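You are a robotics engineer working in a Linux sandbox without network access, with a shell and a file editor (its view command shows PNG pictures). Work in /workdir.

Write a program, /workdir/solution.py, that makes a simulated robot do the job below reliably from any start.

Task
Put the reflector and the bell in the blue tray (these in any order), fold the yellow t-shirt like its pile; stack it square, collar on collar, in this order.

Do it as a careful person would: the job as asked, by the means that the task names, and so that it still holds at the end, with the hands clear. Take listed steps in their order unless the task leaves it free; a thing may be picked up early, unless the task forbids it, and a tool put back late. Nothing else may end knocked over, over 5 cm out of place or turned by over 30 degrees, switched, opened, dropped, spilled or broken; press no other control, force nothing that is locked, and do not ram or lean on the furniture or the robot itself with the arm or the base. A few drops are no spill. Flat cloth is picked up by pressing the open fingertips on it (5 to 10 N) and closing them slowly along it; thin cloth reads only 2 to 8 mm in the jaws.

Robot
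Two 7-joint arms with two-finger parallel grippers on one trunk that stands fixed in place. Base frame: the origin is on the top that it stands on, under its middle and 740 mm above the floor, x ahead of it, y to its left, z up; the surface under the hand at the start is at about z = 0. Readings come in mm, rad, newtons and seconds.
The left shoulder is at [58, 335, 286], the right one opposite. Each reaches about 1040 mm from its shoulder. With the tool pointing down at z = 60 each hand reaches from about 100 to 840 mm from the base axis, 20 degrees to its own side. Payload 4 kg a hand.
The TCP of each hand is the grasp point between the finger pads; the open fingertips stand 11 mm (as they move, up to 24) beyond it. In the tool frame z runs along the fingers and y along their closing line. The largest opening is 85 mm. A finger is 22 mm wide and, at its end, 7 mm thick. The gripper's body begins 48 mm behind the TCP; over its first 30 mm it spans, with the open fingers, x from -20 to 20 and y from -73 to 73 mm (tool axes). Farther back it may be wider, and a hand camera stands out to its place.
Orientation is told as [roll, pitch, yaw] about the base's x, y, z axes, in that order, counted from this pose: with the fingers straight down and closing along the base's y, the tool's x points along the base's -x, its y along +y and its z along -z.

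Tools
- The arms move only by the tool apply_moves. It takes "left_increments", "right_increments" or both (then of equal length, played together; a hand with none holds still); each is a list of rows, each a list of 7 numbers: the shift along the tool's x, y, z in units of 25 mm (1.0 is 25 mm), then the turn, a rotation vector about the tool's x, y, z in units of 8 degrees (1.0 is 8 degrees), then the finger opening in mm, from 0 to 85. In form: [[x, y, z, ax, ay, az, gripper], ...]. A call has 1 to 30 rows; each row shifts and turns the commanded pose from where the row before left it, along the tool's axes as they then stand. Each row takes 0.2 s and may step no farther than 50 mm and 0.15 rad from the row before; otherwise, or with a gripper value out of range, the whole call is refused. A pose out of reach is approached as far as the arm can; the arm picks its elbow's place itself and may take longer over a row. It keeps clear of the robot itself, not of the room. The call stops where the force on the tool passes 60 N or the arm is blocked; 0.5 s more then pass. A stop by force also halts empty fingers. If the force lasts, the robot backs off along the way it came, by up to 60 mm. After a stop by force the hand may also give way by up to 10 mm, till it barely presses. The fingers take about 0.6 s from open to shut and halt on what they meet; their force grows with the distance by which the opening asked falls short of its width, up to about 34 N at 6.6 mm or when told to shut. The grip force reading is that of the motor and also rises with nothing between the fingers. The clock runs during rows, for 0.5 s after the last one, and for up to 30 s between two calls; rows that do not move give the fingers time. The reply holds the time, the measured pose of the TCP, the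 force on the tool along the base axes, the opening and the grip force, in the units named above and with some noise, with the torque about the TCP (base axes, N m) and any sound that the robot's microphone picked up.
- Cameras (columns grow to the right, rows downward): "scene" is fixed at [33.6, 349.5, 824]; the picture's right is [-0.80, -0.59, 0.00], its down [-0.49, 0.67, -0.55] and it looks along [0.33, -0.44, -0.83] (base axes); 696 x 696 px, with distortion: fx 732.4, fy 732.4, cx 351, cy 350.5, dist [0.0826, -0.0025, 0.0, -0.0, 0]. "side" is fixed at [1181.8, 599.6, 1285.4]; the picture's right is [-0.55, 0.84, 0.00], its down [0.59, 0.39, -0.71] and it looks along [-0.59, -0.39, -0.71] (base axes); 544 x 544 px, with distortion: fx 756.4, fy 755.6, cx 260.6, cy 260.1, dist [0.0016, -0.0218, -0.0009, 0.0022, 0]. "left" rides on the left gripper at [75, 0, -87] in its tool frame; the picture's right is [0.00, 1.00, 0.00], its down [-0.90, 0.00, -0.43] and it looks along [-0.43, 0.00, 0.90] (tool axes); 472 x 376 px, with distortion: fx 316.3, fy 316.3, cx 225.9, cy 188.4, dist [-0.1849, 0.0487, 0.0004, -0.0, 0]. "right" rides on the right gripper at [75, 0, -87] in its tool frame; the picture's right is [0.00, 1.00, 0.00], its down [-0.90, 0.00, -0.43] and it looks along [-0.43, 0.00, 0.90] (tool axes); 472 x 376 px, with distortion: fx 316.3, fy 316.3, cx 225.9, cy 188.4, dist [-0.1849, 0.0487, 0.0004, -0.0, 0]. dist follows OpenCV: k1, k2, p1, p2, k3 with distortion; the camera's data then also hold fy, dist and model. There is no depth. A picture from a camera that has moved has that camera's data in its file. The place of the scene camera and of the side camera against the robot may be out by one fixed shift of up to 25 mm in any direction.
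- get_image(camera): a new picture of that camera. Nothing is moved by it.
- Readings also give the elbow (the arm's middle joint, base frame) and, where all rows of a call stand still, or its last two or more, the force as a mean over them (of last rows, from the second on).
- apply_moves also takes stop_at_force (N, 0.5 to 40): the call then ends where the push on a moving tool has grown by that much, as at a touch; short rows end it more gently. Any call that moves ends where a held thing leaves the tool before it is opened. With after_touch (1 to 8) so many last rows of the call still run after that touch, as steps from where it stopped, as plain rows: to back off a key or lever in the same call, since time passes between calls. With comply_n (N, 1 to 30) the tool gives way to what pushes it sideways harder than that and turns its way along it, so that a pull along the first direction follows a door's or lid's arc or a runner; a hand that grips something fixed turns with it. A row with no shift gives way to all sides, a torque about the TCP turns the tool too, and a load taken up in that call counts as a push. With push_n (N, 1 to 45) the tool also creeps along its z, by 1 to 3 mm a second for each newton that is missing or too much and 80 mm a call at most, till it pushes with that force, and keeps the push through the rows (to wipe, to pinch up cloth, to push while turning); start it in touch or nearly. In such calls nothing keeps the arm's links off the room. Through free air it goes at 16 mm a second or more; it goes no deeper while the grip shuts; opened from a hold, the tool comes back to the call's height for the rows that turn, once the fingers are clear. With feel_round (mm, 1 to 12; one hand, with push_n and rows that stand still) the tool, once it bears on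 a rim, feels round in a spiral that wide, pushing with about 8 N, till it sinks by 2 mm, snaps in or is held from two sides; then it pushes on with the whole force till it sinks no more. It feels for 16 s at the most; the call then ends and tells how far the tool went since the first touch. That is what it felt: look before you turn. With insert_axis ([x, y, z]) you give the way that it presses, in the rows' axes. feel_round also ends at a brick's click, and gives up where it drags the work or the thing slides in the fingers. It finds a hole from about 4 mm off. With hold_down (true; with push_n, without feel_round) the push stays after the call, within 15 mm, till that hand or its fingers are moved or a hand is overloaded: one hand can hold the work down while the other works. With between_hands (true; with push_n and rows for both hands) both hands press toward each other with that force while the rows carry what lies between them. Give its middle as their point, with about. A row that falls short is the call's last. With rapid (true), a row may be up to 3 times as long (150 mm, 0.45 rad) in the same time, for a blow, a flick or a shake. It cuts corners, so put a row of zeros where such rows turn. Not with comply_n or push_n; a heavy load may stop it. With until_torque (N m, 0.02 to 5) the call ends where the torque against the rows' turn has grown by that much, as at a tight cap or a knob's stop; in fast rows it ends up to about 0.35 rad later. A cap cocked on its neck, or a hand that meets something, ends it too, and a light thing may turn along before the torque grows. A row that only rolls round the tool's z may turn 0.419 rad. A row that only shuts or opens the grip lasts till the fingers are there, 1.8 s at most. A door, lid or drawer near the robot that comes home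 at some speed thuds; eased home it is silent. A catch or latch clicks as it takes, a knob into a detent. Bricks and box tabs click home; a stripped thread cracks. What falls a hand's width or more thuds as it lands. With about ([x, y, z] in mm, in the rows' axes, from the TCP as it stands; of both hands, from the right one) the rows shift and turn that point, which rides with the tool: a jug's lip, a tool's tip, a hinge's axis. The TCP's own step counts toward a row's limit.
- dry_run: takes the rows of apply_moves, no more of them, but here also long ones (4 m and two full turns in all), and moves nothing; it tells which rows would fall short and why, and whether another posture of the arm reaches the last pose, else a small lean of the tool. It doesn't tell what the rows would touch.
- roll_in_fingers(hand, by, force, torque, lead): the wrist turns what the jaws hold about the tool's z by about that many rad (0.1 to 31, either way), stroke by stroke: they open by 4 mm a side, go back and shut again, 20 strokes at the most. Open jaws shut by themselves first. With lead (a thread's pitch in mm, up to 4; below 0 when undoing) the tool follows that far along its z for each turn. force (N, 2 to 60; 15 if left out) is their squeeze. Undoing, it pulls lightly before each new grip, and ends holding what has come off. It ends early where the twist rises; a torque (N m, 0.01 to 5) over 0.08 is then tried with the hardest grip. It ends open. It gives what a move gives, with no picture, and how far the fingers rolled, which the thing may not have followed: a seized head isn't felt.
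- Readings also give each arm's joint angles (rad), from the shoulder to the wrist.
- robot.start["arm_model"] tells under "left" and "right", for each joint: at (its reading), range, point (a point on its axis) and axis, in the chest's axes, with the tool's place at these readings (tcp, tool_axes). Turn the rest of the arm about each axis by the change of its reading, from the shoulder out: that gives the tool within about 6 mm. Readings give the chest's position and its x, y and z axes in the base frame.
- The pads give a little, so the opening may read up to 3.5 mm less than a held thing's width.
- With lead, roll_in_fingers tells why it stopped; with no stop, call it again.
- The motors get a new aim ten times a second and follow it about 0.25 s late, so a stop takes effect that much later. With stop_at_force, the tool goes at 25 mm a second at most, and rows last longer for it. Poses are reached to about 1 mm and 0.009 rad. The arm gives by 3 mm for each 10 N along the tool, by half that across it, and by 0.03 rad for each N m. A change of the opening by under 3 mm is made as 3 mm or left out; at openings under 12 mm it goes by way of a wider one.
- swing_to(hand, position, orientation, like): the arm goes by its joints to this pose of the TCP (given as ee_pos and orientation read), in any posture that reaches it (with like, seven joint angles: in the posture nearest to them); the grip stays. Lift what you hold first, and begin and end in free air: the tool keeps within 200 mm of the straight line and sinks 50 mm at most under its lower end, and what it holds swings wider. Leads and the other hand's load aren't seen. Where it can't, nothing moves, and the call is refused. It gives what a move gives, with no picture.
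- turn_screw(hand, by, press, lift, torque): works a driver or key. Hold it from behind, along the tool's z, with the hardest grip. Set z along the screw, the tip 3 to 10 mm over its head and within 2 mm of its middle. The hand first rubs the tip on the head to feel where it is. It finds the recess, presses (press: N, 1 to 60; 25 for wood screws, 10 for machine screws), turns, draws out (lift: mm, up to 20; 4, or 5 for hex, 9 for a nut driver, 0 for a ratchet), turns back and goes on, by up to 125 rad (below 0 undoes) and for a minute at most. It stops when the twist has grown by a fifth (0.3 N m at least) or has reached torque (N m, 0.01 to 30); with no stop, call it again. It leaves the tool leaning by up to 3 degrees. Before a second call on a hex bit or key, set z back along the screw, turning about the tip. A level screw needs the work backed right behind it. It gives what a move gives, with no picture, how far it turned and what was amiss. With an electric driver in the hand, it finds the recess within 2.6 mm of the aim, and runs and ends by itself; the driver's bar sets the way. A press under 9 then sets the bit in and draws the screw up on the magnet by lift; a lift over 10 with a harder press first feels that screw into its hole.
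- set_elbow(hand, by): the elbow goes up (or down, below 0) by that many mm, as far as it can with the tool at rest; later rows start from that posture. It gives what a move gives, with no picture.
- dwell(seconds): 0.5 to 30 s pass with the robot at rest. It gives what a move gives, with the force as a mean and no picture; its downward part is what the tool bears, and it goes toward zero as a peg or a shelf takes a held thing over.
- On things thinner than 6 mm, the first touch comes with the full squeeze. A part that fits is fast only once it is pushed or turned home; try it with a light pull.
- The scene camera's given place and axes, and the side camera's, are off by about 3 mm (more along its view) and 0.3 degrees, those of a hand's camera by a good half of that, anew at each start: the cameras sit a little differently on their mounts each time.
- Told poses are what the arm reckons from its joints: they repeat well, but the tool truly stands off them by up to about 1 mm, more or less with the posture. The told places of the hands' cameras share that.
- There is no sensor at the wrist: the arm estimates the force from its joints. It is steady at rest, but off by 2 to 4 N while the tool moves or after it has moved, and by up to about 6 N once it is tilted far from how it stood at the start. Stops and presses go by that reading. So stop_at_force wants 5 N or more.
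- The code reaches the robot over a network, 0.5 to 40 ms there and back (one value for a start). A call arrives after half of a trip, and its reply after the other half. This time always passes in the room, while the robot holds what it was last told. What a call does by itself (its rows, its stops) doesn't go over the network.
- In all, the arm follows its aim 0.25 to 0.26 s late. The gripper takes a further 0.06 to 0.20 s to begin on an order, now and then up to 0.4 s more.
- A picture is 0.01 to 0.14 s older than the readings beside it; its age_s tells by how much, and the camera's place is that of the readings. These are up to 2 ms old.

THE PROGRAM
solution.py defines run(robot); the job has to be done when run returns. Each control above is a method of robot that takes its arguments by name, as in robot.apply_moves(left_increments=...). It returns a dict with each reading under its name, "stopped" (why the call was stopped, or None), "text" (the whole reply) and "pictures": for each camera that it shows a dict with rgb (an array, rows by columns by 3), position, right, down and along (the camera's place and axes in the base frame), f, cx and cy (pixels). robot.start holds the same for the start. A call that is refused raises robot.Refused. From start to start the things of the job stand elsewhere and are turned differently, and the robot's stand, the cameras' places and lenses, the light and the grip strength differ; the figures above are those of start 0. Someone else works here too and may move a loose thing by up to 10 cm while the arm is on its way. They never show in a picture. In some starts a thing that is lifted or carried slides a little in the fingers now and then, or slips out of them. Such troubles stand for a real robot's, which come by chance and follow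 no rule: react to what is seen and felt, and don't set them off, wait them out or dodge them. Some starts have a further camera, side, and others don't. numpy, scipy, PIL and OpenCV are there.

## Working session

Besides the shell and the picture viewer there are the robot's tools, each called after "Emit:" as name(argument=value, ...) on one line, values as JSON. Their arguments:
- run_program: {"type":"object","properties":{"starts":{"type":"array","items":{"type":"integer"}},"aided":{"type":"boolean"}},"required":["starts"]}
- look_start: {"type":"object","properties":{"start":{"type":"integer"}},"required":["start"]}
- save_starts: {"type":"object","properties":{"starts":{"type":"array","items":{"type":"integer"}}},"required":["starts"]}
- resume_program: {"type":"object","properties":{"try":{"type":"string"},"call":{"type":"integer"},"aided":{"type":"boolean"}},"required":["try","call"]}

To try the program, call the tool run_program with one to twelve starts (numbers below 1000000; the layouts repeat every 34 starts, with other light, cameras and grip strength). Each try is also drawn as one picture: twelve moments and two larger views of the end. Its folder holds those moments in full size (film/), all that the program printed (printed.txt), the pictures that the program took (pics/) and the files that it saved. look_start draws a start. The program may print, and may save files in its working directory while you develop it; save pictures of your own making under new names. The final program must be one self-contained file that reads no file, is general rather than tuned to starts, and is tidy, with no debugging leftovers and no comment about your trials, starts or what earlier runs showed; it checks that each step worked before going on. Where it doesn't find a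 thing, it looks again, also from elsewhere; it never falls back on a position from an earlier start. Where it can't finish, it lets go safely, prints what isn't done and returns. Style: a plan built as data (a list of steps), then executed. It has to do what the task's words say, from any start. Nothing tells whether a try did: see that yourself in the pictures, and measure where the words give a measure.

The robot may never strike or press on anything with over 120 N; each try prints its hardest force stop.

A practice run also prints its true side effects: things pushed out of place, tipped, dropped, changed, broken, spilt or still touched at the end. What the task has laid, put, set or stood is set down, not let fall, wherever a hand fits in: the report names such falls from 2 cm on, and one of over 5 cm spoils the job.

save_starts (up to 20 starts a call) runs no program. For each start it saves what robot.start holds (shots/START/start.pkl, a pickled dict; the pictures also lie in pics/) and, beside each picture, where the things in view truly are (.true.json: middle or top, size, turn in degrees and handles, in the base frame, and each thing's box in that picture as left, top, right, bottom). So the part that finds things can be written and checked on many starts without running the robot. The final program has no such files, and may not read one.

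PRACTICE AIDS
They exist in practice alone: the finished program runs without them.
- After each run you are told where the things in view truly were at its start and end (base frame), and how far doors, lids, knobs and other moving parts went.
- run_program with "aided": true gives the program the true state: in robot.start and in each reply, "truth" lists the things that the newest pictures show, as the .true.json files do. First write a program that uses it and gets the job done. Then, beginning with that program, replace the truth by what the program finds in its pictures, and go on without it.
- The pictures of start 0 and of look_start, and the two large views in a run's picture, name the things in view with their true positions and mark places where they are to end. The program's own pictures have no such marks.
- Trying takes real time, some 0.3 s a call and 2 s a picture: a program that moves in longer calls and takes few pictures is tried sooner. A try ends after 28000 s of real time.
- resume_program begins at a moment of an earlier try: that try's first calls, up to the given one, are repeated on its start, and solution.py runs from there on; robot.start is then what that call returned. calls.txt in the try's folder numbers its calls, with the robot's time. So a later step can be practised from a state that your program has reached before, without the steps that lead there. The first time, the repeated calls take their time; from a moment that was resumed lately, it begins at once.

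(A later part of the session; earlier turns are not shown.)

```bash
cd /workdir; cat src/c_move.py src/d_look.py
```

```text
# ---------------------------------------------------------------- moving the arms

ROW_SHIFT, ROW_TURN, ROWS_PER_CALL = 46.0, 0.135, 30
OPEN, CLEAR_HEIGHT = 85.0, 150.0
LEAN_CHANGES = np.array([(0, 0, 0, 0, *change) for change in itertools.product(np.linspace(-0.4, 0.4, 5), repeat=2)])


def raised(pose, height):
    return pose + [0, 0, height, 0, 0, 0]


def in_free_air(pose, height=CLEAR_HEIGHT):
    """A pose lifted to a height; near the table a leaning hand is drawn back along its fingers."""
    back = pose[4:] * over(min(height, CLEAR_HEIGHT) - pose[2])
    return pose + [*-back, over(height - pose[2]), 0, 0, 0]


def eased(hand, pose, limits):
    """A pose with its lean changed as far as that spares the arm."""
    poses = pose + LEAN_CHANGES
    return poses[(strain(hand, poses, limits)[0] + 15 * np.linalg.norm(LEAN_CHANGES, axis=1)).argmin()]


def steps_along(way):
    """The shifts and the turns from each pose to the next, in the tool's axes."""
    axes = tool_axes(way)
    back = np.swapaxes(axes[:-1], 1, 2)
    return (back @ np.diff(tcp_of(way), axis=0)[..., None])[..., 0], Rotation.from_matrix(back @ axes[1:]).as_rotvec()


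def to_polar(hand, pose):
    """A pose as seen from the shoulder: bearing, radius, height, yaw off the easy one, lean out and aside."""
    out = pose[:2] - SHOULDER[hand][:2]
    angle = bearing(out)
    return np.array([angle, np.linalg.norm(out), pose[2], pose[3] - easy_yaw(hand, pose), *turned(pose[4:], -angle)])


def from_polar(hand, polar):
    polar = np.asarray(polar, float)
    angle = polar[..., 0]
    return np.concatenate([SHOULDER[hand][:2] + polar[..., 1:2] * heading(angle), polar[..., 2:3],
                           (angle + SIDE[hand] * np.pi + polar[..., 3])[..., None],
                           turned(polar[..., 4:], angle)], -1)


def route(hand, start, goal, height, limits):
    """Poses that lead up from start, round the shoulder and down to goal."""
    near = np.linalg.norm(goal[:2] - start[:2]) < 30 and np.abs(goal[3:] - start[3:]).max() < 0.2
    ends = [to_polar(hand, pose if near else eased(hand, in_free_air(pose, height), limits)) for pose in (start, goal)]
    return np.concatenate([[start], from_polar(hand, np.linspace(*ends, 4)), [goal]])


class Arms:
    """Both arms: the poses they were sent to, and the moves from there."""

    def __init__(self, robot):
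        self.robot = robot
        self.limits = Limits()
        self.grip = {hand: OPEN for hand in HANDS}
        self.rows = {hand: [] for hand in HANDS}
        self.busy = set()
        self.reading = robot.start
        self.pose = self.measured()

    def measured(self):
        return {hand: pose_from_reading(hand, self.reading) for hand in HANDS}

    def width(self, hand):
        return self.reading[hand + "_gripper_width"]

    def call(self, control, **arguments):
        try:
            self.reading = getattr(self.robot, control)(**arguments)
        except self.robot.Refused as refusal:
            self.pose = self.measured()
            raise Setback(f"{control} was refused: {refusal}")

    def add(self, poses=None, grips=None, step=ROW_SHIFT, rows=1):
        """Append rows that lead straight to the poses; the openings hold from the first of them."""
        poses, grips = poses or {}, grips or {}
        for hand, pose in poses.items():
            shift, turn = 8 * np.linalg.norm(steps_along(np.linspace(self.pose[hand], pose, 9)), axis=-1).max(-1)
            rows = max(rows, int(np.ceil(shift / step)), int(np.ceil(turn / ROW_TURN)))
        if not rows:
            return
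        self.grip.update(grips)
        self.busy.update(poses, grips)
        for hand in HANDS:
            way = np.linspace(self.pose[hand], poses.get(hand, self.pose[hand]), rows + 1)
            shifts, turns = steps_along(way)
            self.rows[hand] += np.column_stack([shifts / 25, np.degrees(turns) / 8, [self.grip[hand]] * rows]).tolist()
            self.pose[hand] = way[-1]

    def play(self, exact=True, **options):
        """Run the rows collected so far; tells whether the hands arrived, as they have to if exact is set."""
        rows, busy = self.rows, self.busy or set(HANDS)
        self.rows, self.busy = {hand: [] for hand in HANDS}, set()
        stopped = None
        for first in range(0, len(rows["left"]), ROWS_PER_CALL):
            part = {hand: rows[hand][first:first + ROWS_PER_CALL] for hand in busy}
            self.call("apply_moves", **{hand + "_increments": part[hand] for hand in busy}, **options)
            stopped = self.reading["stopped"]
            if stopped or "out of reach" in self.reading["text"]:
                break
        measured = self.measured()
        arrived = not stopped and all(np.linalg.norm(tcp_of(measured[hand]) - tcp_of(self.pose[hand])) < 12
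                                      for hand in busy)
        if options or not arrived:
            self.pose.update({hand: measured[hand] for hand in busy})
        if exact and not arrived:
            raise Setback(f"the move ended early: {stopped or 'out of reach'}")
        return arrived

    def follow(self, paths, step=ROW_SHIFT):
        for poses in zip(*paths.values()):
            moved = {hand: pose for hand, pose in zip(paths, poses) if np.abs(pose - self.pose[hand]).max() > 1e-6}
            self.add(moved, step=step, rows=0)

    def lift(self, hands, height, step=ROW_SHIFT):
        self.add({hand: eased(hand, in_free_air(self.pose[hand], height), self.limits) for hand in hands}, step=step)
        self.play(exact=False)

    def swing(self, hand, pose):
        """Go to a pose by the joints, in the posture with the elbow up; tells whether there was a way."""
        turn = Rotation.from_matrix(tool_axes(pose) @ TOOL_DOWN).as_euler("xyz")
        try:
            self.call("swing_to", hand=hand, position=tcp_of(pose).tolist(), orientation=turn.tolist(),
                      like=posture(hand, pose)[0].tolist())
        except Setback:
            return False
        self.pose[hand] = self.measured()[hand]
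        return True

    def aside(self, hand, others, sight=None):
        """A resting pose that is clear of the other hand's poses and of the balls in sight."""
        polar = np.array([(SIDE[hand] * angle, radius, z, 0, 0, 0) for angle in np.radians(np.arange(-20, 91, 15))
                          for radius in (350, 480) for z in (240, 380)])
        poses = np.concatenate([[self.pose[hand]], from_polar(hand, polar)])
        cost, balls = strain(hand, poses, self.limits)
        other = posture(OTHER[hand], np.reshape(others, (-1, 6)))[2]
        cost += crowding(gap(balls[:, None], ARM_RADII, other[None], ARM_RADII).min(1), 90)
        if sight is not None:
            cost += crowding(gap(balls, ARM_RADII, sight, np.full(len(sight), 25.0)), 20)
        cost += np.linalg.norm(poses[:, :3] - self.pose[hand][:3], axis=1) / 300 + over(CLEAR_HEIGHT - poses[:, 2])
        return poses[cost.argmin()]

    def free_way(self, goals):
        """The easiest paths through free air to the goals; None if there are none."""
        orders = [[goals]]
        for first in HANDS:
            second = OTHER[first]
            out_of_the_way = self.aside(second, route(first, self.pose[first], goals[first], CLEAR_HEIGHT, self.limits))
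            orders.append([{first: goals[first]}, {second: goals[second]}])
            orders.append([{second: out_of_the_way}, {first: goals[first]}, {second: goals[second]}])
        options = []
        for order, height in itertools.product(orders, (CLEAR_HEIGHT, 300.0)):
            at, legs = dict(self.pose), []
            for leg in order:
                legs.append({hand: route(hand, at[hand], leg.get(hand, at[hand]), height, self.limits) for hand in HANDS})
                at.update(leg)
            paths = {hand: np.concatenate([leg[hand] for leg in legs]) for hand in HANDS}
            options.append((worst_strain(paths, self.limits) + 2 * len(order) + height / 150, paths))
        cost, paths = min(options, key=lambda option: option[0])
        now = worst_strain({hand: self.pose[hand][None] for hand in HANDS}, self.limits)
        return paths if cost < 4 * TOO_TIGHT + now else None

    def go_home(self):
        """Lift both hands and bring each arm before its shoulder, with its elbow up."""
        self.pose = self.measured()
        self.lift(HANDS, CLEAR_HEIGHT)
        homes = {hand: from_polar(hand, [0, 400, 330, 0, 0, 0]) for hand in HANDS}
        left_over = [hand for hand in sorted(HANDS, key=lambda hand: -SIDE[hand] * self.pose[hand][1])
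                     if not self.swing(hand, homes[hand])]
        if left_over:
            self.follow(self.free_way(homes)
                        or {hand: route(hand, self.pose[hand], homes[hand], 300, self.limits) for hand in HANDS})
            self.play(exact=False)
        for hand in left_over:
            self.swing(hand, homes[hand])

    def travel(self, goals, grips):
        """Go through free air to the goals, setting the openings on the way; if that fails, by way of home."""
        goals = {**self.pose, **goals}
        for second_try in (False, True):
            if second_try:
                self.go_home()
            paths = self.free_way(goals)
            if paths:
                self.follow({hand: path[:2] for hand, path in paths.items()})
                self.grip.update(grips)
                self.follow({hand: path[2:] for hand, path in paths.items()})
                self.add(grips=grips)
                if self.play(exact=False):
                    return
        self.limits.missed += [(hand, goals[hand]) for hand in grips]
        raise Setback("there is no free way for the arms")
# ---------------------------------------------------------------- looking

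CAMERA_PLACE = np.array([75.0, 0.0, -87.0])
CAMERA_AXES = np.array([[0.0, 1.0, 0.0], [-0.90, 0.0, -0.43], [-0.43, 0.0, 0.90]]).T


class Sheet:
    """A map of square cells on the table; rows grow with x and columns with y."""

    def __init__(self, low, high, cell):
        self.low, self.cell = np.asarray(low, float), cell
        self.shape = tuple(np.ceil((np.asarray(high) - self.low) / cell).astype(int))
        self.xy = self.place(np.stack(np.indices(self.shape), -1))

    @classmethod
    def around(cls, middle, reach, cell):
        return cls(np.asarray(middle) - reach, np.asarray(middle) + reach, cell)

    def place(self, cells):
        return self.low + self.cell * np.asarray(cells)

    def read(self, image, xy, outside=0.0):
        cells = np.moveaxis((np.asarray(xy)[..., :2] - self.low) / self.cell, -1, 0)
        flat = ndimage.map_coordinates(image, cells.reshape(2, -1), output=np.float32, order=1, cval=outside)
        return flat.reshape(cells.shape[1:])


def behind_fingers(x, y):
    """Which places of a hand camera's picture (in focal lengths from its middle) the open fingers hide."""
    return (y > 0.115) & (np.abs(x) > 0.305 + 0.35 * over(y - 0.27))


class View:
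    """One picture of a hand's camera, with the parts that show the robot itself masked."""

    def __init__(self, picture, balls):
        self.rgb = np.asarray(picture["rgb"])
        self.position = np.asarray(picture["position"], float)
        self.axes = np.array([picture[key] for key in ("right", "down", "along")], float).T
        self.focal = np.array([picture["f"], picture.get("fy", picture["f"])])
        self.middle = np.array([picture["cx"], picture["cy"]])
        self.dist = picture.get("dist", [0.0] * 5)
        rows, columns = np.indices(self.rgb.shape[:2])
        hidden = behind_fingers((columns - self.middle[0]) / self.focal[0], (rows - self.middle[1]) / self.focal[1])
        hidden = hidden.astype(np.uint8)
        for *centre, radius in balls:
            sight = centre - self.position
            first = unit(np.cross(sight, self.axes[:, 0]))
            ring = heading(np.linspace(0, 2 * np.pi, 16)) @ np.array([first, unit(np.cross(sight, first))])
            outline = self.pixels(centre + 1.1 * radius * ring)
            outline = outline[outline[:, 0] > -999]
            if len(outline) > 2:
                cv2.fillConvexPoly(hidden, cv2.convexHull(outline.astype(np.int32)), 1)
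        self.free = 1 - hidden
        self.free[[0, -1]] = self.free[:, [0, -1]] = 0

    def pixels(self, points):
        local = (points - self.position) @ self.axes
        x, y = (local[..., k] / np.maximum(local[..., 2], 1.0) for k in (0, 1))
        k1, k2, p1, p2, k3 = self.dist
        r = np.minimum(x * x + y * y, 3.0)
        gain = 1 + r * (k1 + r * (k2 + r * k3))
        bent = np.stack([x * gain + 2 * p1 * x * y + p2 * (r + 2 * x * x),
                         y * gain + 2 * p2 * x * y + p1 * (r + 2 * y * y)], -1)
        return np.where((r < 3.0)[..., None], bent * self.focal + self.middle, -1000.0)

    def top(self, sheet, z):
        """The picture laid onto the level plane at height z, and where it shows that plane."""
        where = self.pixels(np.dstack([sheet.xy, np.full(sheet.shape, z)])).astype(np.float32)
        return (cv2.remap(self.rgb, where, None, cv2.INTER_CUBIC),
                cv2.remap(self.free, where, None, cv2.INTER_NEAREST) > 0)


class Mosaic:
    """Several pictures as one: each place is taken from the one that sees it most steeply."""

    def __init__(self, views):
        self.views = views

    def top(self, sheet, z):
        image, best = np.zeros(sheet.shape + (3,), np.uint8), np.zeros(sheet.shape)
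        for view in self.views:
            rgb, seen = view.top(sheet, z)
            steepness = seen / (1 + np.linalg.norm(sheet.xy - view.position[:2], axis=-1))
            image[steepness > best] = rgb[steepness > best]
            best = np.maximum(best, steepness)
        return image, best > 0


def viewpoint(arms, points, hands=HANDS, nearest=230.0, avoid=(), aim=None):
    """The hand and the pose from which the points are all seen, as near and as steeply above the aim as may be."""
    aim = points.mean(0) if aim is None else aim
    offsets = np.arange(-270, 271, 54)
    grid = np.array(list(itertools.product(offsets, offsets, (150, 210, 280, 350, 420, 490),
                                           np.radians(np.arange(-90, 91, 30)), np.radians([-12, 0, 12, 25, 38]))))
    best = []
    for hand in hands:
        tips = np.column_stack([aim[:2] + grid[:, :2], grid[:, 2]])
        yaws = easy_yaw(hand, tips) + grid[:, 3]
        poses = np.column_stack([tips, yaws, -grid[:, 4:] * heading(yaws)])
        axes = tool_axes(poses)
        cameras = tips + axes @ (CAMERA_PLACE - [0, 0, TCP_TO_TIP])
        local = (points[None] - cameras[:, None]) @ axes @ CAMERA_AXES
        x, y = (local[..., k] / np.maximum(local[..., 2], 1.0) for k in (0, 1))
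        hidden = (np.abs(x) > 0.72) | (np.abs(y) > 0.58) | behind_fingers(x, y)
        sight = aim - cameras
        distance = np.linalg.norm(sight, axis=1)
        cost = (40 * hidden.mean(1) + np.abs(distance - nearest) / 80 + 10 * (1 - (sight[:, 2] / distance) ** 2)
                + np.abs(poses[:, 3] - arms.pose[hand][3]) * 0.25
                + np.linalg.norm(tips - arms.pose[hand][:3], axis=1) / 700)
        for view in avoid:
            cost += over(120 - np.linalg.norm(cameras - view.position, axis=1)) / 20
        reachable = np.linalg.norm(tips - (WRIST_TO_TCP + TCP_TO_TIP) * axes[..., 2] - SHOULDER[hand], axis=1) < 700
        few = np.argsort(cost + 100 * ~reachable)[:600]
        cost = cost[few] + strain(hand, poses[few], arms.limits)[0]
        best.append((cost.min(), hand, poses[few[cost.argmin()]], cameras[few[cost.argmin()]]))
    return min(best, key=lambda choice: choice[0])[1:]


def snap(arms, hand):
    fixed = np.concatenate([MAST_BALLS, *COLUMN_BALLS.values()])
    other = np.column_stack([posture(OTHER[hand], arms.pose[OTHER[hand]])[2], ARM_RADII])
    return View(arms.robot.get_image(camera=hand)["pictures"][hand], np.concatenate([fixed, other]))


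def look_at(arms, points, **wishes):
    """Take a picture that shows the points, with the other arm out of the way."""
    hand, pose, camera = viewpoint(arms, points, **wishes)
    sight = np.linspace(points, np.tile(camera, (len(points), 1)), 8).reshape(-1, 3)
    arms.travel({hand: pose, OTHER[hand]: arms.aside(OTHER[hand], pose, sight)}, {hand: OPEN})
    return snap(arms, hand)


def disc(middle, radius, z=0.0):
    """Points that stand for a round patch."""
    ring = np.asarray(middle)[:2] + radius * heading(np.arange(12) * np.pi / 6)
    return np.column_stack([ring, np.full(12, z)])
```

```bash
cd /workdir; cat src/e_find.py src/f_scene.py
```

```text
# ---------------------------------------------------------------- finding things

TRAY_SIZE, PILE_SIZE = (170.0, 130.0, 35.0), (229.0, 189.0, 42.0)
REFLECTOR_SIZE, BELL_SIZE = (60.0, 36.0, 24.0), (56.0, 43.0, 35.0)
# Half the outline of a folded shirt, as (toward the collar, aside) from its middle.
FOLDED_HALF = [(-112, 0), (-112, 76), (-103, 84), (0, 88), (83, 90), (96, 64), (108, 50), (100, 25), (98, 0)]


class Colours:
    """Which cells of a picture have which colour, told by ratios so that the brightness does not matter."""

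    def __init__(self, rgb, seen):
        red, green, blue = np.moveaxis(np.log(cv2.GaussianBlur(rgb.astype(np.float32), (0, 0), 0.8) + 6), -1, 0)
        self.seen, self.light, self.warmth = seen, (red + green) / 2, red - blue
        yellowness = 2 * green - red - blue
        brown = seen & (self.warmth > 0.35) & (self.warmth < 1.1) & (np.abs(yellowness) < 0.25)
        self.table_warmth, plain = np.median([self.warmth[brown], yellowness[brown]], 1) if brown.any() else (0.65, 0)
        self.table = brown & (self.warmth > self.table_warmth - 0.25)
        self.yellow = seen & (yellowness > plain + 0.27) & (self.warmth > 0.6)
        self.blue = seen & (green - blue < -0.14) & (self.warmth < -0.2)
        self.red = seen & (red - green > 0.9)


def smoothed(mask, cells):
    return cv2.GaussianBlur(mask.astype(np.float32), (0, 0), cells) > 0.5


def blobs(mask, sheet, least):
    """The connected parts of a mask with at least that area, holes filled, the largest first."""
    labels, count = ndimage.label(mask)
    areas = np.bincount(labels.ravel(), minlength=count + 1)[1:] * sheet.cell ** 2
    return [ndimage.binary_fill_holes(labels == k + 1) for k in np.argsort(-areas) if areas[k] >= least]


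def enclosing_box(xy, height=0.0):
    middle, size, degrees = cv2.minAreaRect(np.asarray(xy, np.float32))
    angle = np.radians(degrees + (90 if size[1] > size[0] else 0))
    return Box(np.array(middle), angle, max(size), min(size), height)


def signed_distance(mask, sheet):
    """For each cell the distance from the mask's edge; negative inside."""
    inside, outside = (cv2.distanceTransform(m.astype(np.uint8), cv2.DIST_L2, 5) for m in (mask, ~mask))
    return (outside - inside + mask - 0.5) * sheet.cell


def mirrored(half):
    half = np.array(half, float)
    return np.concatenate([half, half[::-1] * [1, -1]])


def evenly(line, spacing):
    """Points at even distances along a line."""
    way = np.concatenate([[0], np.cumsum(np.linalg.norm(np.diff(line, axis=0), axis=1))])
    steps = np.linspace(0, way[-1], max(int(way[-1] / spacing), 2), endpoint=False)
    return np.stack([np.interp(steps, way, line[:, k]) for k in (0, 1)], -1)


def fit_outline(sheet, mask, outline, guess):
    """The place and angle (x, y, angle) at which an outline lies best on a mask's edge, and its misfits."""
    distance = signed_distance(mask, sheet)

    def misfit(place):
        return sheet.read(distance, place[:2] + turned(outline, place[2] / 100), 50.0)

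    start = np.array([guess[0], guess[1], guess[2] * 100])
    best = least_squares(lambda step: misfit(start + step - 1), np.ones(3), loss="cauchy", f_scale=5.0, diff_step=0.2)
    place = start + best.x - 1
    return place * [1, 1, 0.01], misfit(place)


def print_mask(colours, cloth, sheet):
    """The cells of a cloth that bear the print: they are both darker and greyer than the cloth round them."""
    inner = (signed_distance(cloth, sheet) < -12) & colours.seen
    weight = inner.astype(np.float32)
    near = np.maximum(cv2.GaussianBlur(weight, (0, 0), 16 / sheet.cell), 1e-6)
    dark, grey = (cv2.GaussianBlur(layer * weight, (0, 0), 16 / sheet.cell) / near - layer > 0.08
                  for layer in (colours.light, colours.warmth))
    return inner & dark & grey


def find_tray(view, sheet, allowed=True):
    colours = Colours(*view.top(sheet, TRAY_SIZE[2]))
    for blob in blobs(colours.blue & allowed, sheet, 6000):
        box = enclosing_box(sheet.xy[blob], TRAY_SIZE[2])
        if abs(box.length - TRAY_SIZE[0]) < 22 and abs(box.width - TRAY_SIZE[1]) < 22:
            return Box(box.middle, box.angle, *TRAY_SIZE)


def find_reflector(view, sheet, allowed=True):
    colours = Colours(*view.top(sheet, 20.0))
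    for blob in blobs(colours.red & allowed, sheet, 450):
        box = enclosing_box(sheet.xy[blob], REFLECTOR_SIZE[2])
        if 45 < box.length < 80 and 14 < box.width < 55 and colours.seen[box.distance(sheet.xy) < 4].all():
            return box


def find_bell(view, sheet, allowed=True):
    """The bell is a grey disc with a sharp edge all round; its angle is that of its dark lever."""
    colours = Colours(*view.top(sheet, 16.0))
    radius = BELL_SIZE[1] / 2
    steps = np.arange(-int(36 / sheet.cell), int(36 / sheet.cell) + 1) * sheet.cell
    inner = np.hypot(*np.meshgrid(steps, steps)) < radius - 2
    grey = cv2.filter2D(over(1 - np.abs(colours.warmth - 0.1) / 0.6), -1, inner / inner.sum())
    whole = cv2.blur(colours.seen.astype(np.float32), inner.shape, borderType=cv2.BORDER_CONSTANT) > 0.9
    places = sheet.xy[(grey > 0.5) & whole & allowed]
    if not len(places):
        return None
    angles = np.radians(np.arange(0, 360, 5))
    inside, outside = (places[:, None] + (radius + step) * heading(angles[::3]) for step in (-4, 4))
    edge = sum(np.abs(sheet.read(layer, inside) - sheet.read(layer, outside)) * weight
               for layer, weight in ((colours.warmth, 1.0), (colours.light, 0.4)))
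    score = np.sort(edge, axis=1)[:, :16].mean(1)
    if score.max() < 0.2:
        return None
    middle = places[score > 0.95 * score.max()]
    middle = middle[np.linalg.norm(middle - places[score.argmax()], axis=1) < 10].mean(0)
    spokes = middle + np.multiply.outer([radius + 4, radius + 7], heading(angles))
    shade = sheet.read(colours.light + over(colours.warmth) + colours.blue, spokes).mean(0)
    shade = ndimage.gaussian_filter1d(shade, 1.2, mode="wrap") - ndimage.median_filter(shade, 15, mode="wrap")
    return Box(middle, angles[shade.argmin()], *BELL_SIZE)


def find_pile(view, sheet, allowed=True):
    """The pile has the outline of a folded shirt and a print; its angle points to the collar."""
    colours = Colours(*view.top(sheet, PILE_SIZE[2] - 8))
    parts = blobs(colours.yellow & allowed, sheet, 20000)
    if not parts:
        return None
    cloth = np.any(parts, axis=0)
    printed, depth = print_mask(colours, cloth, sheet), -signed_distance(cloth, sheet)
    peaks, count = ndimage.label((depth > 60) & (depth > ndimage.maximum_filter(depth, int(90 / sheet.cell)) - 6))
    outline, fits = evenly(mirrored(FOLDED_HALF), 8), []
    for peak, angle in itertools.product(range(1, count + 1), np.radians(np.arange(0, 360, 45))):
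        place, misfit = fit_outline(sheet, cloth, outline, [*sheet.xy[peaks == peak].mean(0), angle])
        box = Box(place[:2], place[2], *PILE_SIZE)
        along = box.local(sheet.xy[printed & (box.distance(sheet.xy) < -15)])[:, 0]
        chest_print = ((along < 0).sum() - (along > 15).sum()) * sheet.cell ** 2
        fits.append((np.minimum(np.abs(misfit), 15).mean() - np.clip(chest_print / 400, -3, 3), box))
    misfit, box = min(fits, key=lambda fit: fit[0], default=(np.inf, None))
    return box if misfit < 4.5 else None


def table_map(views, sheet):
    """The table as a box, boxes for the foreign things on it, and the cells that have been seen."""
    table, foreign, seen = (np.zeros(sheet.shape) for _ in range(3))
    for view in views:
        colours = Colours(*view.top(sheet, 0.0))
        table += colours.table
        known = (colours.yellow | colours.blue | colours.red).astype(np.uint8)
        foreign += colours.seen & ~colours.table & ~cv2.dilate(known, np.ones((21, 21))).astype(bool)
        seen += colours.seen
    parts = blobs(smoothed(table > seen / 2, 2.0), sheet, 50000)
    if not parts:
        raise Setback("the table is not in sight")
    box = enclosing_box(sheet.xy[parts[0]])
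    things = blobs(smoothed((foreign == seen) & (seen > 0), 2.0) & (box.distance(sheet.xy) < -15), sheet, 4000)
    return box, [enclosing_box(sheet.xy[thing], 110.0) for thing in things], seen > 0
# ---------------------------------------------------------------- the scene and the small things

FINDERS = {"tray": (find_tray, 120.0), "pile": (find_pile, 165.0),
           "reflector": (find_reflector, 70.0), "bell": (find_bell, 70.0)}
# The overview: for each picture the hands' (bearing outward in degrees, radius, lean outward in degrees).
OVERVIEW = [{"left": (50, 400, 10), "right": (50, 400, 10)}, {"left": (0, 430, 20), "right": (0, 430, 20)},
            {"left": (-45, 450, 0)}]
SMALL_THINGS = ("reflector", "bell")
CARRY_HEIGHT, TRAY_FLOOR, TRAY_SLOTS = 50.0, 4.0, (38.0, -38.0)


def resting_on(pose):
    """The pose in which a leaning fingertip's lower edge is where the middle of the tip was."""
    return pose + [*(6 * pose[4:]), 7 * np.sin(np.linalg.norm(pose[4:])), 0, 0, 0]


class Scene:
    """The arms and all that has been seen on the table."""

    def __init__(self, robot):
        self.arms = Arms(robot)
        self.sheet = Sheet((-250, -1150), (1050, 1150), 3.5)
        self.views, self.fixed, self.things = [], [], {}
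        self.table = self.seen = self.shirt = self.place = self.frame = self.cloth = None
        self.held = []          # where the hands last let go of the shirt
        self.stacked = None     # the packet's place while it lies on the pile

    def note(self, name, box):
        self.things[name] = box
        self.arms.limits.boxes = self.fixed + [box for name, box in self.things.items() if name in ("tray", "pile")]

    def map_table(self):
        self.table, self.fixed, self.seen = table_map(self.views, self.sheet)
        rear = -np.sign(across(heading(self.table.angle))[0]) * (self.table.width / 2 + 500)
        self.fixed.append(Box(self.table.point(0.0, rear), self.table.angle, 4000.0, 1000.0, 2000.0))

    def spot(self, name, views, sheet):
        allowed = self.table.distance(sheet.xy) < (-22 if name == "bell" else 10)
        return next(filter(None, (FINDERS[name][0](view, sheet, allowed) for view in views)), None)

    def places_to_search(self, near):
        """Patches that cover the table within reach: first those not seen yet, then those near a place."""
        places = self.sheet.xy[::70, ::70].reshape(-1, 2)
        reach = np.min([np.linalg.norm(places - SHOULDER[hand][:2], axis=1) for hand in HANDS], 0)
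        places = places[(self.table.distance(places) < 60) & (places[:, 0] > 100) & (reach < 850)]
        if near is not None:
            return places[np.argsort(np.linalg.norm(places - near, axis=1))]
        return places[np.argsort(self.sheet.read(cv2.blur(self.seen.astype(np.float32), (70, 70)), places))]

    def locate(self, name, hands=HANDS):
        """Measure a thing from close by; search the table if it is not where it was last seen."""
        radius, guess = FINDERS[name][1], self.things.get(name)
        places, views = iter(self.places_to_search(guess and guess.middle)), []
        for _ in range(16):
            if guess is None:
                place = next(places, None)
                if place is None:
                    break
                self.views.append(look_at(self.arms, disc(place, 230), avoid=views))
                self.map_table()
                guess = self.spot(name, self.views[-1:], self.sheet)
                continue
            views.append(look_at(self.arms, disc(guess.middle, radius), hands=hands, avoid=views))
            box = self.spot(name, views[-1:], Sheet.around(guess.middle, radius + 130, 1.5))
            if box and np.linalg.norm(box.middle - guess.middle) < 30:
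                self.note(name, box)
                return box
            guess = box
        raise Setback(f"the {name} was not found")


def overview(scene):
    """Bring the arms into their working posture and take pictures of the whole table."""
    arms = scene.arms
    arms.go_home()
    scene.views = []
    for stands in OVERVIEW:
        arms.travel({hand: from_polar(hand, [SIDE[hand] * np.radians(angle), radius, 450, 0, np.radians(lean), 0])
                     for hand, (angle, radius, lean) in stands.items()}, dict.fromkeys(HANDS, OPEN))
        scene.views += [snap(arms, hand) for hand in stands]


def survey(scene):
    """Find the table and the things on it."""
    overview(scene)
    scene.map_table()
    for name in FINDERS:
        box = scene.spot(name, [Mosaic(scene.views), *scene.views], scene.sheet)
        if box:
            scene.note(name, box)
    scene.locate("pile")
    scene.shirt = spot_shirt(scene)


def spot_shirt(scene):
    """The box round the largest yellow cloth beside the pile."""
    xy = scene.sheet.xy
    loose = (scene.things["pile"].distance(xy) > 25) & (scene.table.distance(xy) < 30)
    parts = blobs(Colours(*Mosaic(scene.views).top(scene.sheet, 20.0)).yellow & loose, scene.sheet, 9000)
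    return enclosing_box(xy[parts[0]], 110.0) if parts else None


def finger_room(middle, closing, opening, boxes):
    """The least distance from the two opened fingers to the boxes."""
    frame = Box(np.asarray(middle)[:2], closing, 0, 0)
    aside, along = np.meshgrid([-11, 0, 11], np.outer([1, -1], opening / 2 + np.array([0, 14])))
    return min((box.distance(frame.point(along, aside)).min() for box in boxes), default=np.inf)


def plan_pick(scene, name):
    """The hand, its opening and its poses (take, lift, carry, set down) for putting a thing in the tray."""
    thing, tray = scene.things[name], scene.things["tray"]
    heap = [scene.shirt] if scene.shirt else []
    others = [box for other, box in scene.things.items() if other != name] + heap
    slot = max((tray.point(along) for along in TRAY_SLOTS),
               key=lambda slot: min([box.distance(slot) for box in others if box is not tray] + [60]))
    grips = ([(90, thing.width), (0, thing.length)] if name == "reflector"
             else [(degrees, thing.width) for degrees in (90, 70, 110, 50, 130)])
    points = np.array([at_height(thing.middle, 3), at_height(thing.middle, CARRY_HEIGHT),
                       at_height(slot, CARRY_HEIGHT), at_height(slot, 3 + TRAY_FLOOR)])
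    limits, options = Limits(scene.fixed + heap + [scene.things["pile"]], scene.arms.limits.missed), []
    for (rank, (degrees, width)), hand, flip in itertools.product(enumerate(grips), HANDS, (False, True)):
        closing, opening = thing.angle + np.radians(degrees), min(width + 28, OPEN)
        turn = wrap(tray.angle + np.pi / 2 - closing, np.pi)
        turn -= flip * np.sign(turn) * np.pi
        track = Track(points, closing, 400, 1e4, turn * np.array([0, 0, 1, 1]), rolls=0.0)
        poses, cost = orient({hand: track}, limits)
        cost += over(width - 45) / 5 + rank + abs(turn)
        cost += 3 * over(6 - finger_room(thing.middle, closing, opening, others))
        options.append((cost, hand, opening, width, np.array([resting_on(pose) for pose in poses[hand]])))
    cost, *choice = min(options, key=lambda option: option[0])
    if cost > 3 * TOO_TIGHT:
        raise Setback(f"the {name} is out of reach")
    return choice


def lower(arms, hand, pose, force):
    """Go down to a pose or until something is touched; tells how far above the pose the hand ended."""
    arms.add({hand: pose})
    arms.play(exact=False, stop_at_force=force)
    return arms.pose[hand][2] - pose[2]


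def in_tray(scene, name):
    thing = scene.things.get(name)
    return thing is not None and scene.things["tray"].distance(thing.middle) < -15


def put_in_tray(scene, name):
    arms = scene.arms
    scene.locate("tray")
    scene.locate(name)
    if in_tray(scene, name):
        return
    hand, opening, width, (take, lift, carry, put) = plan_pick(scene, name)
    above = raised(take, 85)
    arms.travel({hand: above, OTHER[hand]: arms.aside(OTHER[hand], [above, take, carry])}, {hand: OPEN})
    view = snap(arms, hand)
    now = scene.spot(name, [view], Sheet.around(take[:2], 150, 1.5))
    slant = np.linalg.norm(view.position[:2] - take[:2]) / view.position[2]
    if now and np.linalg.norm(now.middle - scene.things[name].middle) > 9 + 16 * slant:
        scene.note(name, now)
        raise Setback(f"the {name} has moved")
    arms.add({hand: lift}, {hand: opening})
    arms.play()
    if lower(arms, hand, take, 10) > 6:
        raise Setback(f"the fingers came down on something beside the {name}")
    arms.add(grips={hand: 0.0})
    arms.add(grips={hand: 0.0})
    arms.play()
    held = arms.width(hand)
    if abs(held - width) > 12:
        raise Setback(f"the {name} is not in the fingers")
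    arms.add({hand: lift}, step=25)
    arms.add({hand: carry}, step=30)
    arms.play()
    if abs(arms.width(hand) - held) > 8:
        raise Setback(f"the {name} slipped out")
    if lower(arms, hand, raised(put, -4), 7) > 26:
        arms.add({hand: carry})
        arms.add({hand: lift}, step=30)
        arms.play()
        lower(arms, hand, raised(take, -4), 7)
        raise Setback(f"the way into the tray was not free for the {name}")
    scene.note(name, Box(put[:2], 0.0, *BELL_SIZE))
    arms.add(grips={hand: min(held + 14, OPEN)}, rows=2)
    arms.add({hand: raised(put, 80)}, step=25)
    arms.play()
    scene.locate("tray")
    scene.locate(name)
    if not in_tray(scene, name):
        raise Setback(f"the {name} is not in the tray")


def set_down(arms):
    """Lower whatever the hands hold, right where they are, until it bears on something."""
    arms.pose = arms.measured()
    hands = [hand for hand in HANDS if arms.grip[hand] < 1 and arms.width(hand) > 1]
    if hands:
        arms.add({hand: raised(arms.pose[hand], min(60 - arms.pose[hand][2], 0)) for hand in hands}, step=25)
        arms.play(exact=False, stop_at_force=8)
    for hand in hands:
        lower(arms, hand, resting_on(raised(arms.pose[hand], 4 - arms.pose[hand][2])), 7)


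def let_go(arms):
    """Set down whatever the hands hold, open them and lift them clear."""
    set_down(arms)
    arms.add(grips={hand: min(arms.width(hand) + 24, OPEN) for hand in HANDS if arms.grip[hand] < 30}, rows=2)
    arms.lift(HANDS, 120, step=25)
```

```bash
cd /workdir; cat src/g_cloth.py src/h_fold.py
```

```text
# ---------------------------------------------------------------- seeing the shirt

# A spread shirt, measured from the middle of its hem as (toward the collar, aside).
SHIRT_LENGTH, BODY_HALF, ARMPIT, CUFF = 432.0, 158.0, 250.0, (332.0, 228.0)
SHIRT_AREA = 145000.0
# The collar's seam is an arc round the neck, with these half axes (down the chest, aside).
COLLAR_SEAM, NECK_TO_PRINT = (60.0, 55.0), 146.0


@dataclass
class Corner:
    place: np.ndarray
    inward: np.ndarray
    angle: float        # between the edges right at the corner
    wide_angle: float   # between the edges a hand's width away

    def inside(self, depth):
        return self.place + depth * self.inward


def count_near(corners, places):
    return sum(any(np.linalg.norm(corner.place - place) < 60 for place in places) for corner in corners)


def grown(box, margin):
    return Box(box.middle, box.angle, box.length + 2 * margin, box.width + 2 * margin, box.height)


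def cover(box, view, sheet, z):
    """The cells of the plane at height z in which a picture shows a box."""
    corners = box.corners() - view.position[:2]
    levels = [view.position[:2] + corners * (view.position[2] - z) / (view.position[2] - h) for h in (0, box.height)]
    cells = (np.concatenate(levels) - sheet.low) / sheet.cell
    return cv2.fillConvexPoly(np.zeros(sheet.shape, np.uint8), cv2.convexHull(cells[:, ::-1].astype(np.int32)), 1) > 0


class Cloth:
    """The largest yellow cloth in the pictures, as it lies at height z; the pile is left out."""

    def __init__(self, views, middle, z, pile=None):
        self.sheet = sheet = Sheet.around(middle, 420, 2.0)
        self.colours = colours = Colours(*Mosaic(views).top(sheet, z))
        yellow = smoothed(colours.yellow, 1.0)
        for view in views if pile else []:
            yellow &= ~cover(grown(pile, 5), view, sheet, z)
        parts = blobs(ndimage.binary_opening(yellow, iterations=2), sheet, 12000)
        if not parts:
            raise Setback("the shirt is not in sight")
        self.mask = parts[0]
        self.area = self.mask.sum() * sheet.cell ** 2
        self.box = enclosing_box(sheet.xy[self.mask], 110.0)
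        self.distances = signed_distance(self.mask, sheet)
        line = max(cv2.findContours(self.mask.astype(np.uint8), cv2.RETR_EXTERNAL, cv2.CHAIN_APPROX_NONE)[0], key=len)
        self.edge = evenly(sheet.place(np.concatenate([line, line[:1]])[:, 0, ::-1]), 3.0)
        self.hidden = 3.0 * (sheet.read(cv2.erode(colours.seen.astype(np.uint8), np.ones((5, 5))), self.edge) < 1).sum()

    def distance(self, xy):
        return self.sheet.read(self.distances, xy, 100.0)

    def corners(self):
        """The places where the outline turns outward sharply."""
        edge = ndimage.gaussian_filter1d(self.edge, 0.8, axis=0, mode="wrap")
        back, ahead, far_back, far_ahead = (unit(np.roll(edge, steps, 0) - edge) for steps in (11, -11, 35, -35))
        inward = unit(back + ahead)
        angle, wide = (np.arccos(np.clip((a * b).sum(1), -1, 1)) for a, b in ((back, ahead), (far_back, far_ahead)))
        angle = np.where(self.distance(edge + 8 * inward) < 0, angle, np.pi)
        sharpest = (angle < np.radians(135)) & (angle == ndimage.minimum_filter1d(angle, 13, mode="wrap"))
        return [Corner(self.edge[k], inward[k], angle[k], wide[k]) for k in np.flatnonzero(sharpest)]

    def far_corners(self, held):
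        """Pairs of corners, the sharpest and farthest apart first; those just held come late."""
        return sorted(itertools.combinations(self.corners(), 2), key=lambda pair: (
            40 * (pair[0].angle + pair[1].angle) - np.linalg.norm(pair[0].place - pair[1].place)
            + 170 * count_near(pair, held)))

    def hem(self, held):
        """Two square corners with a straight edge as long as the hem between them, or None."""
        fits = []
        for pair in itertools.combinations(self.corners(), 2):
            width = np.linalg.norm(pair[0].place - pair[1].place)
            bulge = np.abs(self.distance(np.linspace(pair[0].place, pair[1].place, 20))).max()
            skew = sum(abs(angle - np.pi / 2) for corner in pair for angle in (corner.angle, corner.wide_angle))
            misfit = bulge + 15 * skew + over(2 * BODY_HALF - width) / 6 + over(width - 2 * BODY_HALF - 10)
            fits.append((misfit + 5 * count_near(pair, held) ** 2, pair))
        misfit, pair = min(fits, key=lambda fit: fit[0], default=(np.inf, None))
        return pair if misfit < 60 and self.area > 0.35 * SHIRT_AREA else None

    def spread_frame(self, guess, table):
        """Where a flat shirt lies near a guess (the hem's middle, the collar's way), or None."""
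        body = evenly(np.array([(ARMPIT - 50, -BODY_HALF), (0, -BODY_HALF), (0, BODY_HALF), (ARMPIT - 50, BODY_HALF)]), 10)
        place, misfit = fit_outline(self.sheet, self.mask, body, [*guess.middle, guess.angle])
        frame = Box(place[:2], place[2], 0, 0)
        shoulders = frame.point(np.array([340, 340, 375]), np.array([-95, 95, 0]))
        covered = (self.distance(shoulders) < 0) | (table.distance(shoulders) > 0)
        near = np.linalg.norm(frame.middle - guess.middle) < 70 and abs(frame.angle - guess.angle) < 0.25
        whole = covered.all() and self.area > 0.8 * SHIRT_AREA
        return frame if near and whole and np.percentile(np.abs(misfit), 85) < 14 else None

    def corners_at(self, places):
        corners = self.corners()
        return [min(corners, key=lambda corner: np.linalg.norm(corner.place - place)) for place in places]

    def shows_print(self, frame):
        chest = Box(frame.point(SHIRT_LENGTH - NECK_TO_PRINT), frame.angle, 170, 170).distance(self.sheet.xy) < 0
        return (print_mask(self.colours, self.mask, self.sheet) & chest).sum() * self.sheet.cell ** 2 > 120

    def ends(self, frame, half_width):
        """Between which distances along a frame's axis the cloth lies."""
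        along, aside = frame.local(self.edge).T
        along = along[np.abs(aside) < half_width]
        if len(along) < 10:
            raise Rumpled("the shirt does not lie where it was laid")
        return np.median(along[along < (along.min() + along.max()) / 2]), along.max()

    def sides(self, frame, low, high):
        """For each side of a frame's axis (1 is its left), how far out the cloth ends between two distances along it."""
        along, aside = frame.local(self.sheet.xy[self.mask]).T
        bands = [aside[np.abs(along - middle) < 3] for middle in np.linspace(low, high, 5)]
        if not all(len(band) for band in bands):
            raise Rumpled("the shirt does not lie where it was laid")
        return {side: np.median([(side * band).max() for band in bands]) for side in (1, -1)}


def find_front(view, pile):
    """Where the neck and the middle of the print lie on the pile, from its middle; None if the print is hidden."""
    sheet = Sheet.around(pile.middle, 220, 1.5)
    colours = Colours(*view.top(sheet, pile.height + 20))
    cloth = ndimage.binary_fill_holes(colours.yellow) & (pile.distance(sheet.xy) < 40)
    printed = print_mask(colours, cloth, sheet)
    if printed.sum() * sheet.cell ** 2 < 300:
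        return None
    chest = pile.local(sheet.xy[printed]).mean(0)
    dark = cv2.GaussianBlur(colours.light, (0, 0), 2.5) - colours.light
    dark = cv2.GaussianBlur(np.clip(dark, -0.04, 0.04) * ndimage.binary_erosion(cloth, iterations=4), (0, 0), 1.0)
    seam = heading(np.radians(np.arange(115, 246, 3))) * COLLAR_SEAM
    necks = chest + np.array(list(itertools.product(NECK_TO_PRINT + np.arange(-18, 19, 1.5), np.arange(-45, 46, 1.5))))
    match = sheet.read(dark, pile.point(*np.moveaxis(necks[:, None] + seam, -1, 0))).mean(1)
    return necks[match.argmax()], chest
# ---------------------------------------------------------------- planning the shirt's moves

# The folded shirt is a little narrower at the hem, so that the lower half stays hidden under the chest.
PACKET_LENGTH, HEM_HALF, SHOULDER_HALF = 229.0, 75.0, 88.0
EDGE_INSET, CORNER_INSET, HEM_STRETCH, HEM_DROP = 3.0, 8.0, 10.0, 420.0
CUFF_SPAN, CUFF_DROP, SHOULDER_DROP = 415.0, 345.0, 400.0
FLAP_SHIFT = 8.0        # both sides are put down this far to the left of their mirror images
FOLD_BEND = 26.0        # how far the fold ends up beyond the line in which the hem is mirrored
PACKET_CREEP = 10.0     # how far the packet's middle moves toward the collar as it is let go and smoothed
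PINCH_HEIGHT = 1.0
# Edges of several layers are scooped up: one finger pins them a bite from the edge, the other comes from outside.
STRIP_BITE, PACKET_BITE, SCOOP_START = 26.0, 32.0, 22.0
STRIP_GRIP, PACKET_GRIP = 57.0, 62.0    # how far from the middle the hands take them


def lay_way(end, axis, length, laid):
    """The way that lays hanging cloth out along an axis, moving against it and dragging the cloth a little."""
    taut = min(laid - 60, 0.75 * length)
    steps = [(laid + 35, length + 10), (laid - 0.4 * taut, length - 0.4 * taut), (laid - taut, length - taut + 5),
             (6, 16), (0, 10)]
    return np.array([at_height(end + along * axis, z) for along, z in steps])


def hang_tracks(pinches, span, last_span, way, axis):
    """Both hands lift their pinches (left, right), draw them apart, and follow the way side by side."""
    middle, line = np.mean(pinches, 0), pinches[0] - pinches[1]
    turn = wrap(bearing(across(axis)) - bearing(line))
    lifted = 0.3 * middle + 0.7 * way[1, :2]
    rise = ((middle, PINCH_HEIGHT), (middle, 90), (lifted, 220), (lifted, 225), ((lifted + way[0, :2]) / 2, way[0, 2] + 25))
    middles = np.concatenate([[at_height(xy, z) for xy, z in rise], way])
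    turns = turn * np.array([0, 0, 0.4, 0.4, 0.7] + [1] * len(way))
    first = np.linalg.norm(line)
    spans = np.array([first, first, min(first + 20, span), *[span] * 4, *[last_span] * 3])
    offsets = np.column_stack([heading(bearing(line) + turns) * spans[:, None] / 2, 0 * spans])
    return {hand: Track(middles + SIDE[hand] * offsets, bearing(across(line)), 20, 8, turns) for hand in HANDS}


def arc_track(start, end, height, insist, drawback=0.0):
    """A pinch that is carried over in an arc, as when turning a page."""
    angles = np.linspace(0, np.pi, 5)
    xy = start + np.outer(1 - np.cos(angles), end - start) / 2
    z = np.linspace(PINCH_HEIGHT, height, 5) + 0.375 * np.linalg.norm(end - start) * np.sin(angles)
    return Track(np.column_stack([xy, z]), bearing(end - start), insist, 25, drawback=drawback)


def either_way(tracks):
    """The ways to share one or two tracks out to the hands."""
    return [dict(zip(hands, tracks)) for hands in (HANDS, HANDS[::-1])]


def easiest(options, limits):
    """The paths, the cost and the tracks of the best of several sets of tracks."""
    rated = [(*orient(tracks, limits), tracks) for tracks in options]
    return min(rated, key=lambda result: result[1] + max(track.drawback for track in result[2].values()))


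def side_track(frame, side, along, aside, line, drawback=0.0):
    """The arc that mirrors a place on one side of the shirt in a line along it."""
    end = side * (2 * line - aside) + FLAP_SHIFT
    return arc_track(frame.point(along, side * aside), frame.point(along, end), 12, 10, drawback=drawback)


def hem_tracks(frame, side, start, edge):
    """Arcs for the side's edge: best from the hem's corner, else from farther up."""
    return [side_track(frame, side, start + 15 + farther, edge - EDGE_INSET, HEM_HALF + 8, farther / 10)
            for farther in (0, 25, 50)]


def sleeve_track(frame, side, along, aside):
    """A sleeve that does not lie stretched out has slack, and so is drawn farther over."""
    return side_track(frame, side, along, aside, SHOULDER_HALF + 12 - np.clip(CUFF[1] - aside, 0, 45) / 4)


def half_tracks(frame, pinches):
    """The arcs that turn the narrow strip's hem over toward the shoulders; at their end the bite falls forward."""
    line = SHIRT_LENGTH - PACKET_LENGTH - FOLD_BEND
    leans = np.outer([0, 0, 0, 0.5, 1], -0.5 * heading(frame.angle))
    return [replace(arc_track(frame.point(along, aside), frame.point(2 * line - along, aside), 28, 30), leans=leans,
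                    closing=frame.angle - 0.2 * np.sign(aside), opening=STRIP_BITE + SCOOP_START + 3,
                    scoop=heading(frame.angle - 0.8 * np.sign(aside))) for along, aside in pinches]


def transfer_tracks(packet, goal, flip, short):
    """Lift the packet by its fold, hang it over the goal's collar end, or short of it, and lay it front up.

    The boxes point to the collar, and their height is that of the surface under the packet.
    """
    length = packet.length - PACKET_BITE
    lifts = [(PACKET_BITE, PINCH_HEIGHT), (PACKET_BITE + 35, 110), (150, length + 60)]
    touch = packet.length / 2 - PACKET_CREEP - short
    end = touch - length + min(short, 0)
    lay = [(-60, length + 45), (touch - 40, length + 40), (touch, length + 15), (touch - 12, length - 18),
           (end + 0.62 * length, 0.7 * length), (end + 0.25 * length, 0.34 * length), (end, 16)]
    turns = wrap(goal.angle + flip * np.pi - packet.angle) * np.repeat([0, 1], [len(lifts), len(lay)])
    leans = np.outer(np.arange(len(turns)) >= len(turns) - 2, 0.6 * heading(goal.angle))
    hangs, steady, tracks = np.array([0, 0.5, 1, 1, 1, 1, 1, 1, 0.5, 0]), np.repeat([110, 20], [7, 2]), {}
    for hand in HANDS:
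        aside = PACKET_GRIP * SIDE[hand] * np.sign(np.cos(packet.angle))
        points = [at_height(packet.point(along - packet.length / 2, aside), packet.height + z) for along, z in lifts]
        points += [at_height(goal.point(along, -aside if flip else aside), goal.height + z) for along, z in lay]
        tracks[hand] = Track(np.array(points), packet.angle, 80, steady, turns, leans, rolls=2.0, hangs=hangs,
                             drawback=short / 2, opening=PACKET_BITE + SCOOP_START, scoop=heading(packet.angle))
    return tracks


def room(scene, xy):
    """The distance from places on the table to the nearest thing or part of the robot."""
    feet = np.array([(0, 0), SHOULDER["left"][:2], SHOULDER["right"][:2]])
    return np.min([box.distance(xy) for box in scene.arms.limits.boxes]
                  + [np.linalg.norm(xy - foot, axis=-1) - 55 for foot in feet], 0)


def awkward(xy, hands=HANDS):
    """A rough measure of how far the hands have to lean to get to places on the table."""
    reach = [np.linalg.norm(xy - SHOULDER[hand][:2], axis=-1) for hand in hands]
    return np.min([(over(280 - r) / 85) ** 2 + (over(r - 660) / 85) ** 2 for r in reach], 0)


def frames_to_try(scene, rough_cost, count):
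    """The frames (middle, angle) that a rough cost finds best, no two of them alike."""
    grid = np.array(list(itertools.product(np.arange(90, 700, 12), np.arange(-700, 701, 14),
                                           np.radians(np.arange(-45, 46, 5)))))
    grid = grid[(scene.table.distance(grid) < -20) & (room(scene, grid[:, :2]) > 15)]

    def at(points):
        return grid[:, None, :2] + turned(np.array(points, float)[None], grid[:, 2:])

    cost, found = rough_cost(at) + (grid[:, 2] / 0.4) ** 2, []
    left = cost.copy()
    for _ in range(count):
        best = left.argmin()
        found.append((cost[best], Box(grid[best, :2], grid[best, 2], 0, 0)))
        left[np.linalg.norm((grid - grid[best]) * [1.5, 1, 200], axis=1) < 45] = np.inf
    return found


def choose_frame(scene):
    """Where to spread the shirt for folding: the middle of its hem and the direction of its collar."""
    body = [(SHIRT_LENGTH, 0), *itertools.product(np.linspace(0, 370, 9), np.linspace(-BODY_HALF, BODY_HALF, 7))]
    hem, cuffs = mirrored([(0, BODY_HALF)]), mirrored([CUFF])

    def rough_cost(at):
        cost = (over(22 - room(scene, at(body))) / 8).max(1) ** 2
        cost += (over(45 - room(scene, at(hem))) / 15).sum(1) + (over(30 - room(scene, at(cuffs))) / 18).sum(1)
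        cost += ((over(scene.table.distance(at(hem)) + 30) / 6) ** 2).sum(1)
        cost += ((over(scene.table.distance(at(cuffs)) + 25) / 14) ** 2).sum(1)
        cost += (over(scene.table.distance(at(body))).max(1) / 45) ** 2
        cost += sum(awkward(at([(0, SIDE[hand] * BODY_HALF), (SHIRT_LENGTH, SIDE[hand] * BODY_HALF)]), [hand]).sum(1)
                    for hand in HANDS)
        return cost

    def full_cost(frame):
        axis = heading(frame.angle)
        way = lay_way(frame.point(15), axis, HEM_DROP, HEM_DROP)[[0, 2, 4]]
        lay = {hand: Track(way + at_height(SIDE[hand] * BODY_HALF * across(axis), 0), frame.angle, 20, 8)
               for hand in HANDS}
        moves = [[lay], either_way(half_tracks(frame, mirrored([(STRIP_BITE, STRIP_GRIP)])))]
        moves += [either_way([hem_tracks(frame, side, 0, BODY_HALF)[1], sleeve_track(frame, side, *np.subtract(CUFF, 12))])
                  for side in (1, -1)]
        return sum(easiest(options, scene.arms.limits)[1] for options in moves) / 3

    return min(frames_to_try(scene, rough_cost, 5), key=lambda found: found[0] + full_cost(found[1]))[1]


def opening_tracks(scene, pinches, span, drop):
    """Lift two corners, draw them apart, and lay the shirt out in a free lane, its lower edge away from the robot."""
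    frame = scene.place
    far = next(along for along in range(390, 0, -10) if along < 240
               or scene.table.distance(frame.point(along, np.array([BODY_HALF, -BODY_HALF]))).max() < -55)
    near = max(far - drop, 50)
    lane = np.arange(near - 10, near + 190, 20)
    left, right = (next(aside for aside in range(140, 300, 8) if aside > 270
                        or room(scene, frame.point(lane, side * aside)).min() < 35) for side in (1, -1))
    last = min(span, left + right)
    offset = np.clip(0, last / 2 - right, left - last / 2)
    way = lay_way(frame.point(near, offset), heading(frame.angle), drop, far - near)
    return hang_tracks(pinches, span, last, way, heading(frame.angle))


def spreading_tracks(scene, pinches):
    """Hang the shirt by its hem, held taut so that it does not roll over, and lay it out in its place."""
    axis, span = heading(scene.place.angle), 2 * (BODY_HALF - CORNER_INSET)
    way = lay_way(scene.place.point(15), axis, HEM_DROP, HEM_DROP)
    tracks = hang_tracks(pinches, span + HEM_STRETCH, span + HEM_STRETCH, way, axis)
    for hand, track in tracks.items():
        track.points[-1, :2] -= SIDE[hand] * (HEM_STRETCH - 4) / 2 * across(axis)
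    return tracks


def crosswise_tracks(scene, pinches, side):
    """Hang the shirt by its hem and set it down with the hem turned by a right angle."""
    axis, span = side * across(heading(scene.place.angle)), 2 * (BODY_HALF - CORNER_INSET)
    way = lay_way(scene.place.point(185) - 70 * axis, axis, HEM_DROP, 130)
    return hang_tracks(pinches, span, span, way, axis)
```

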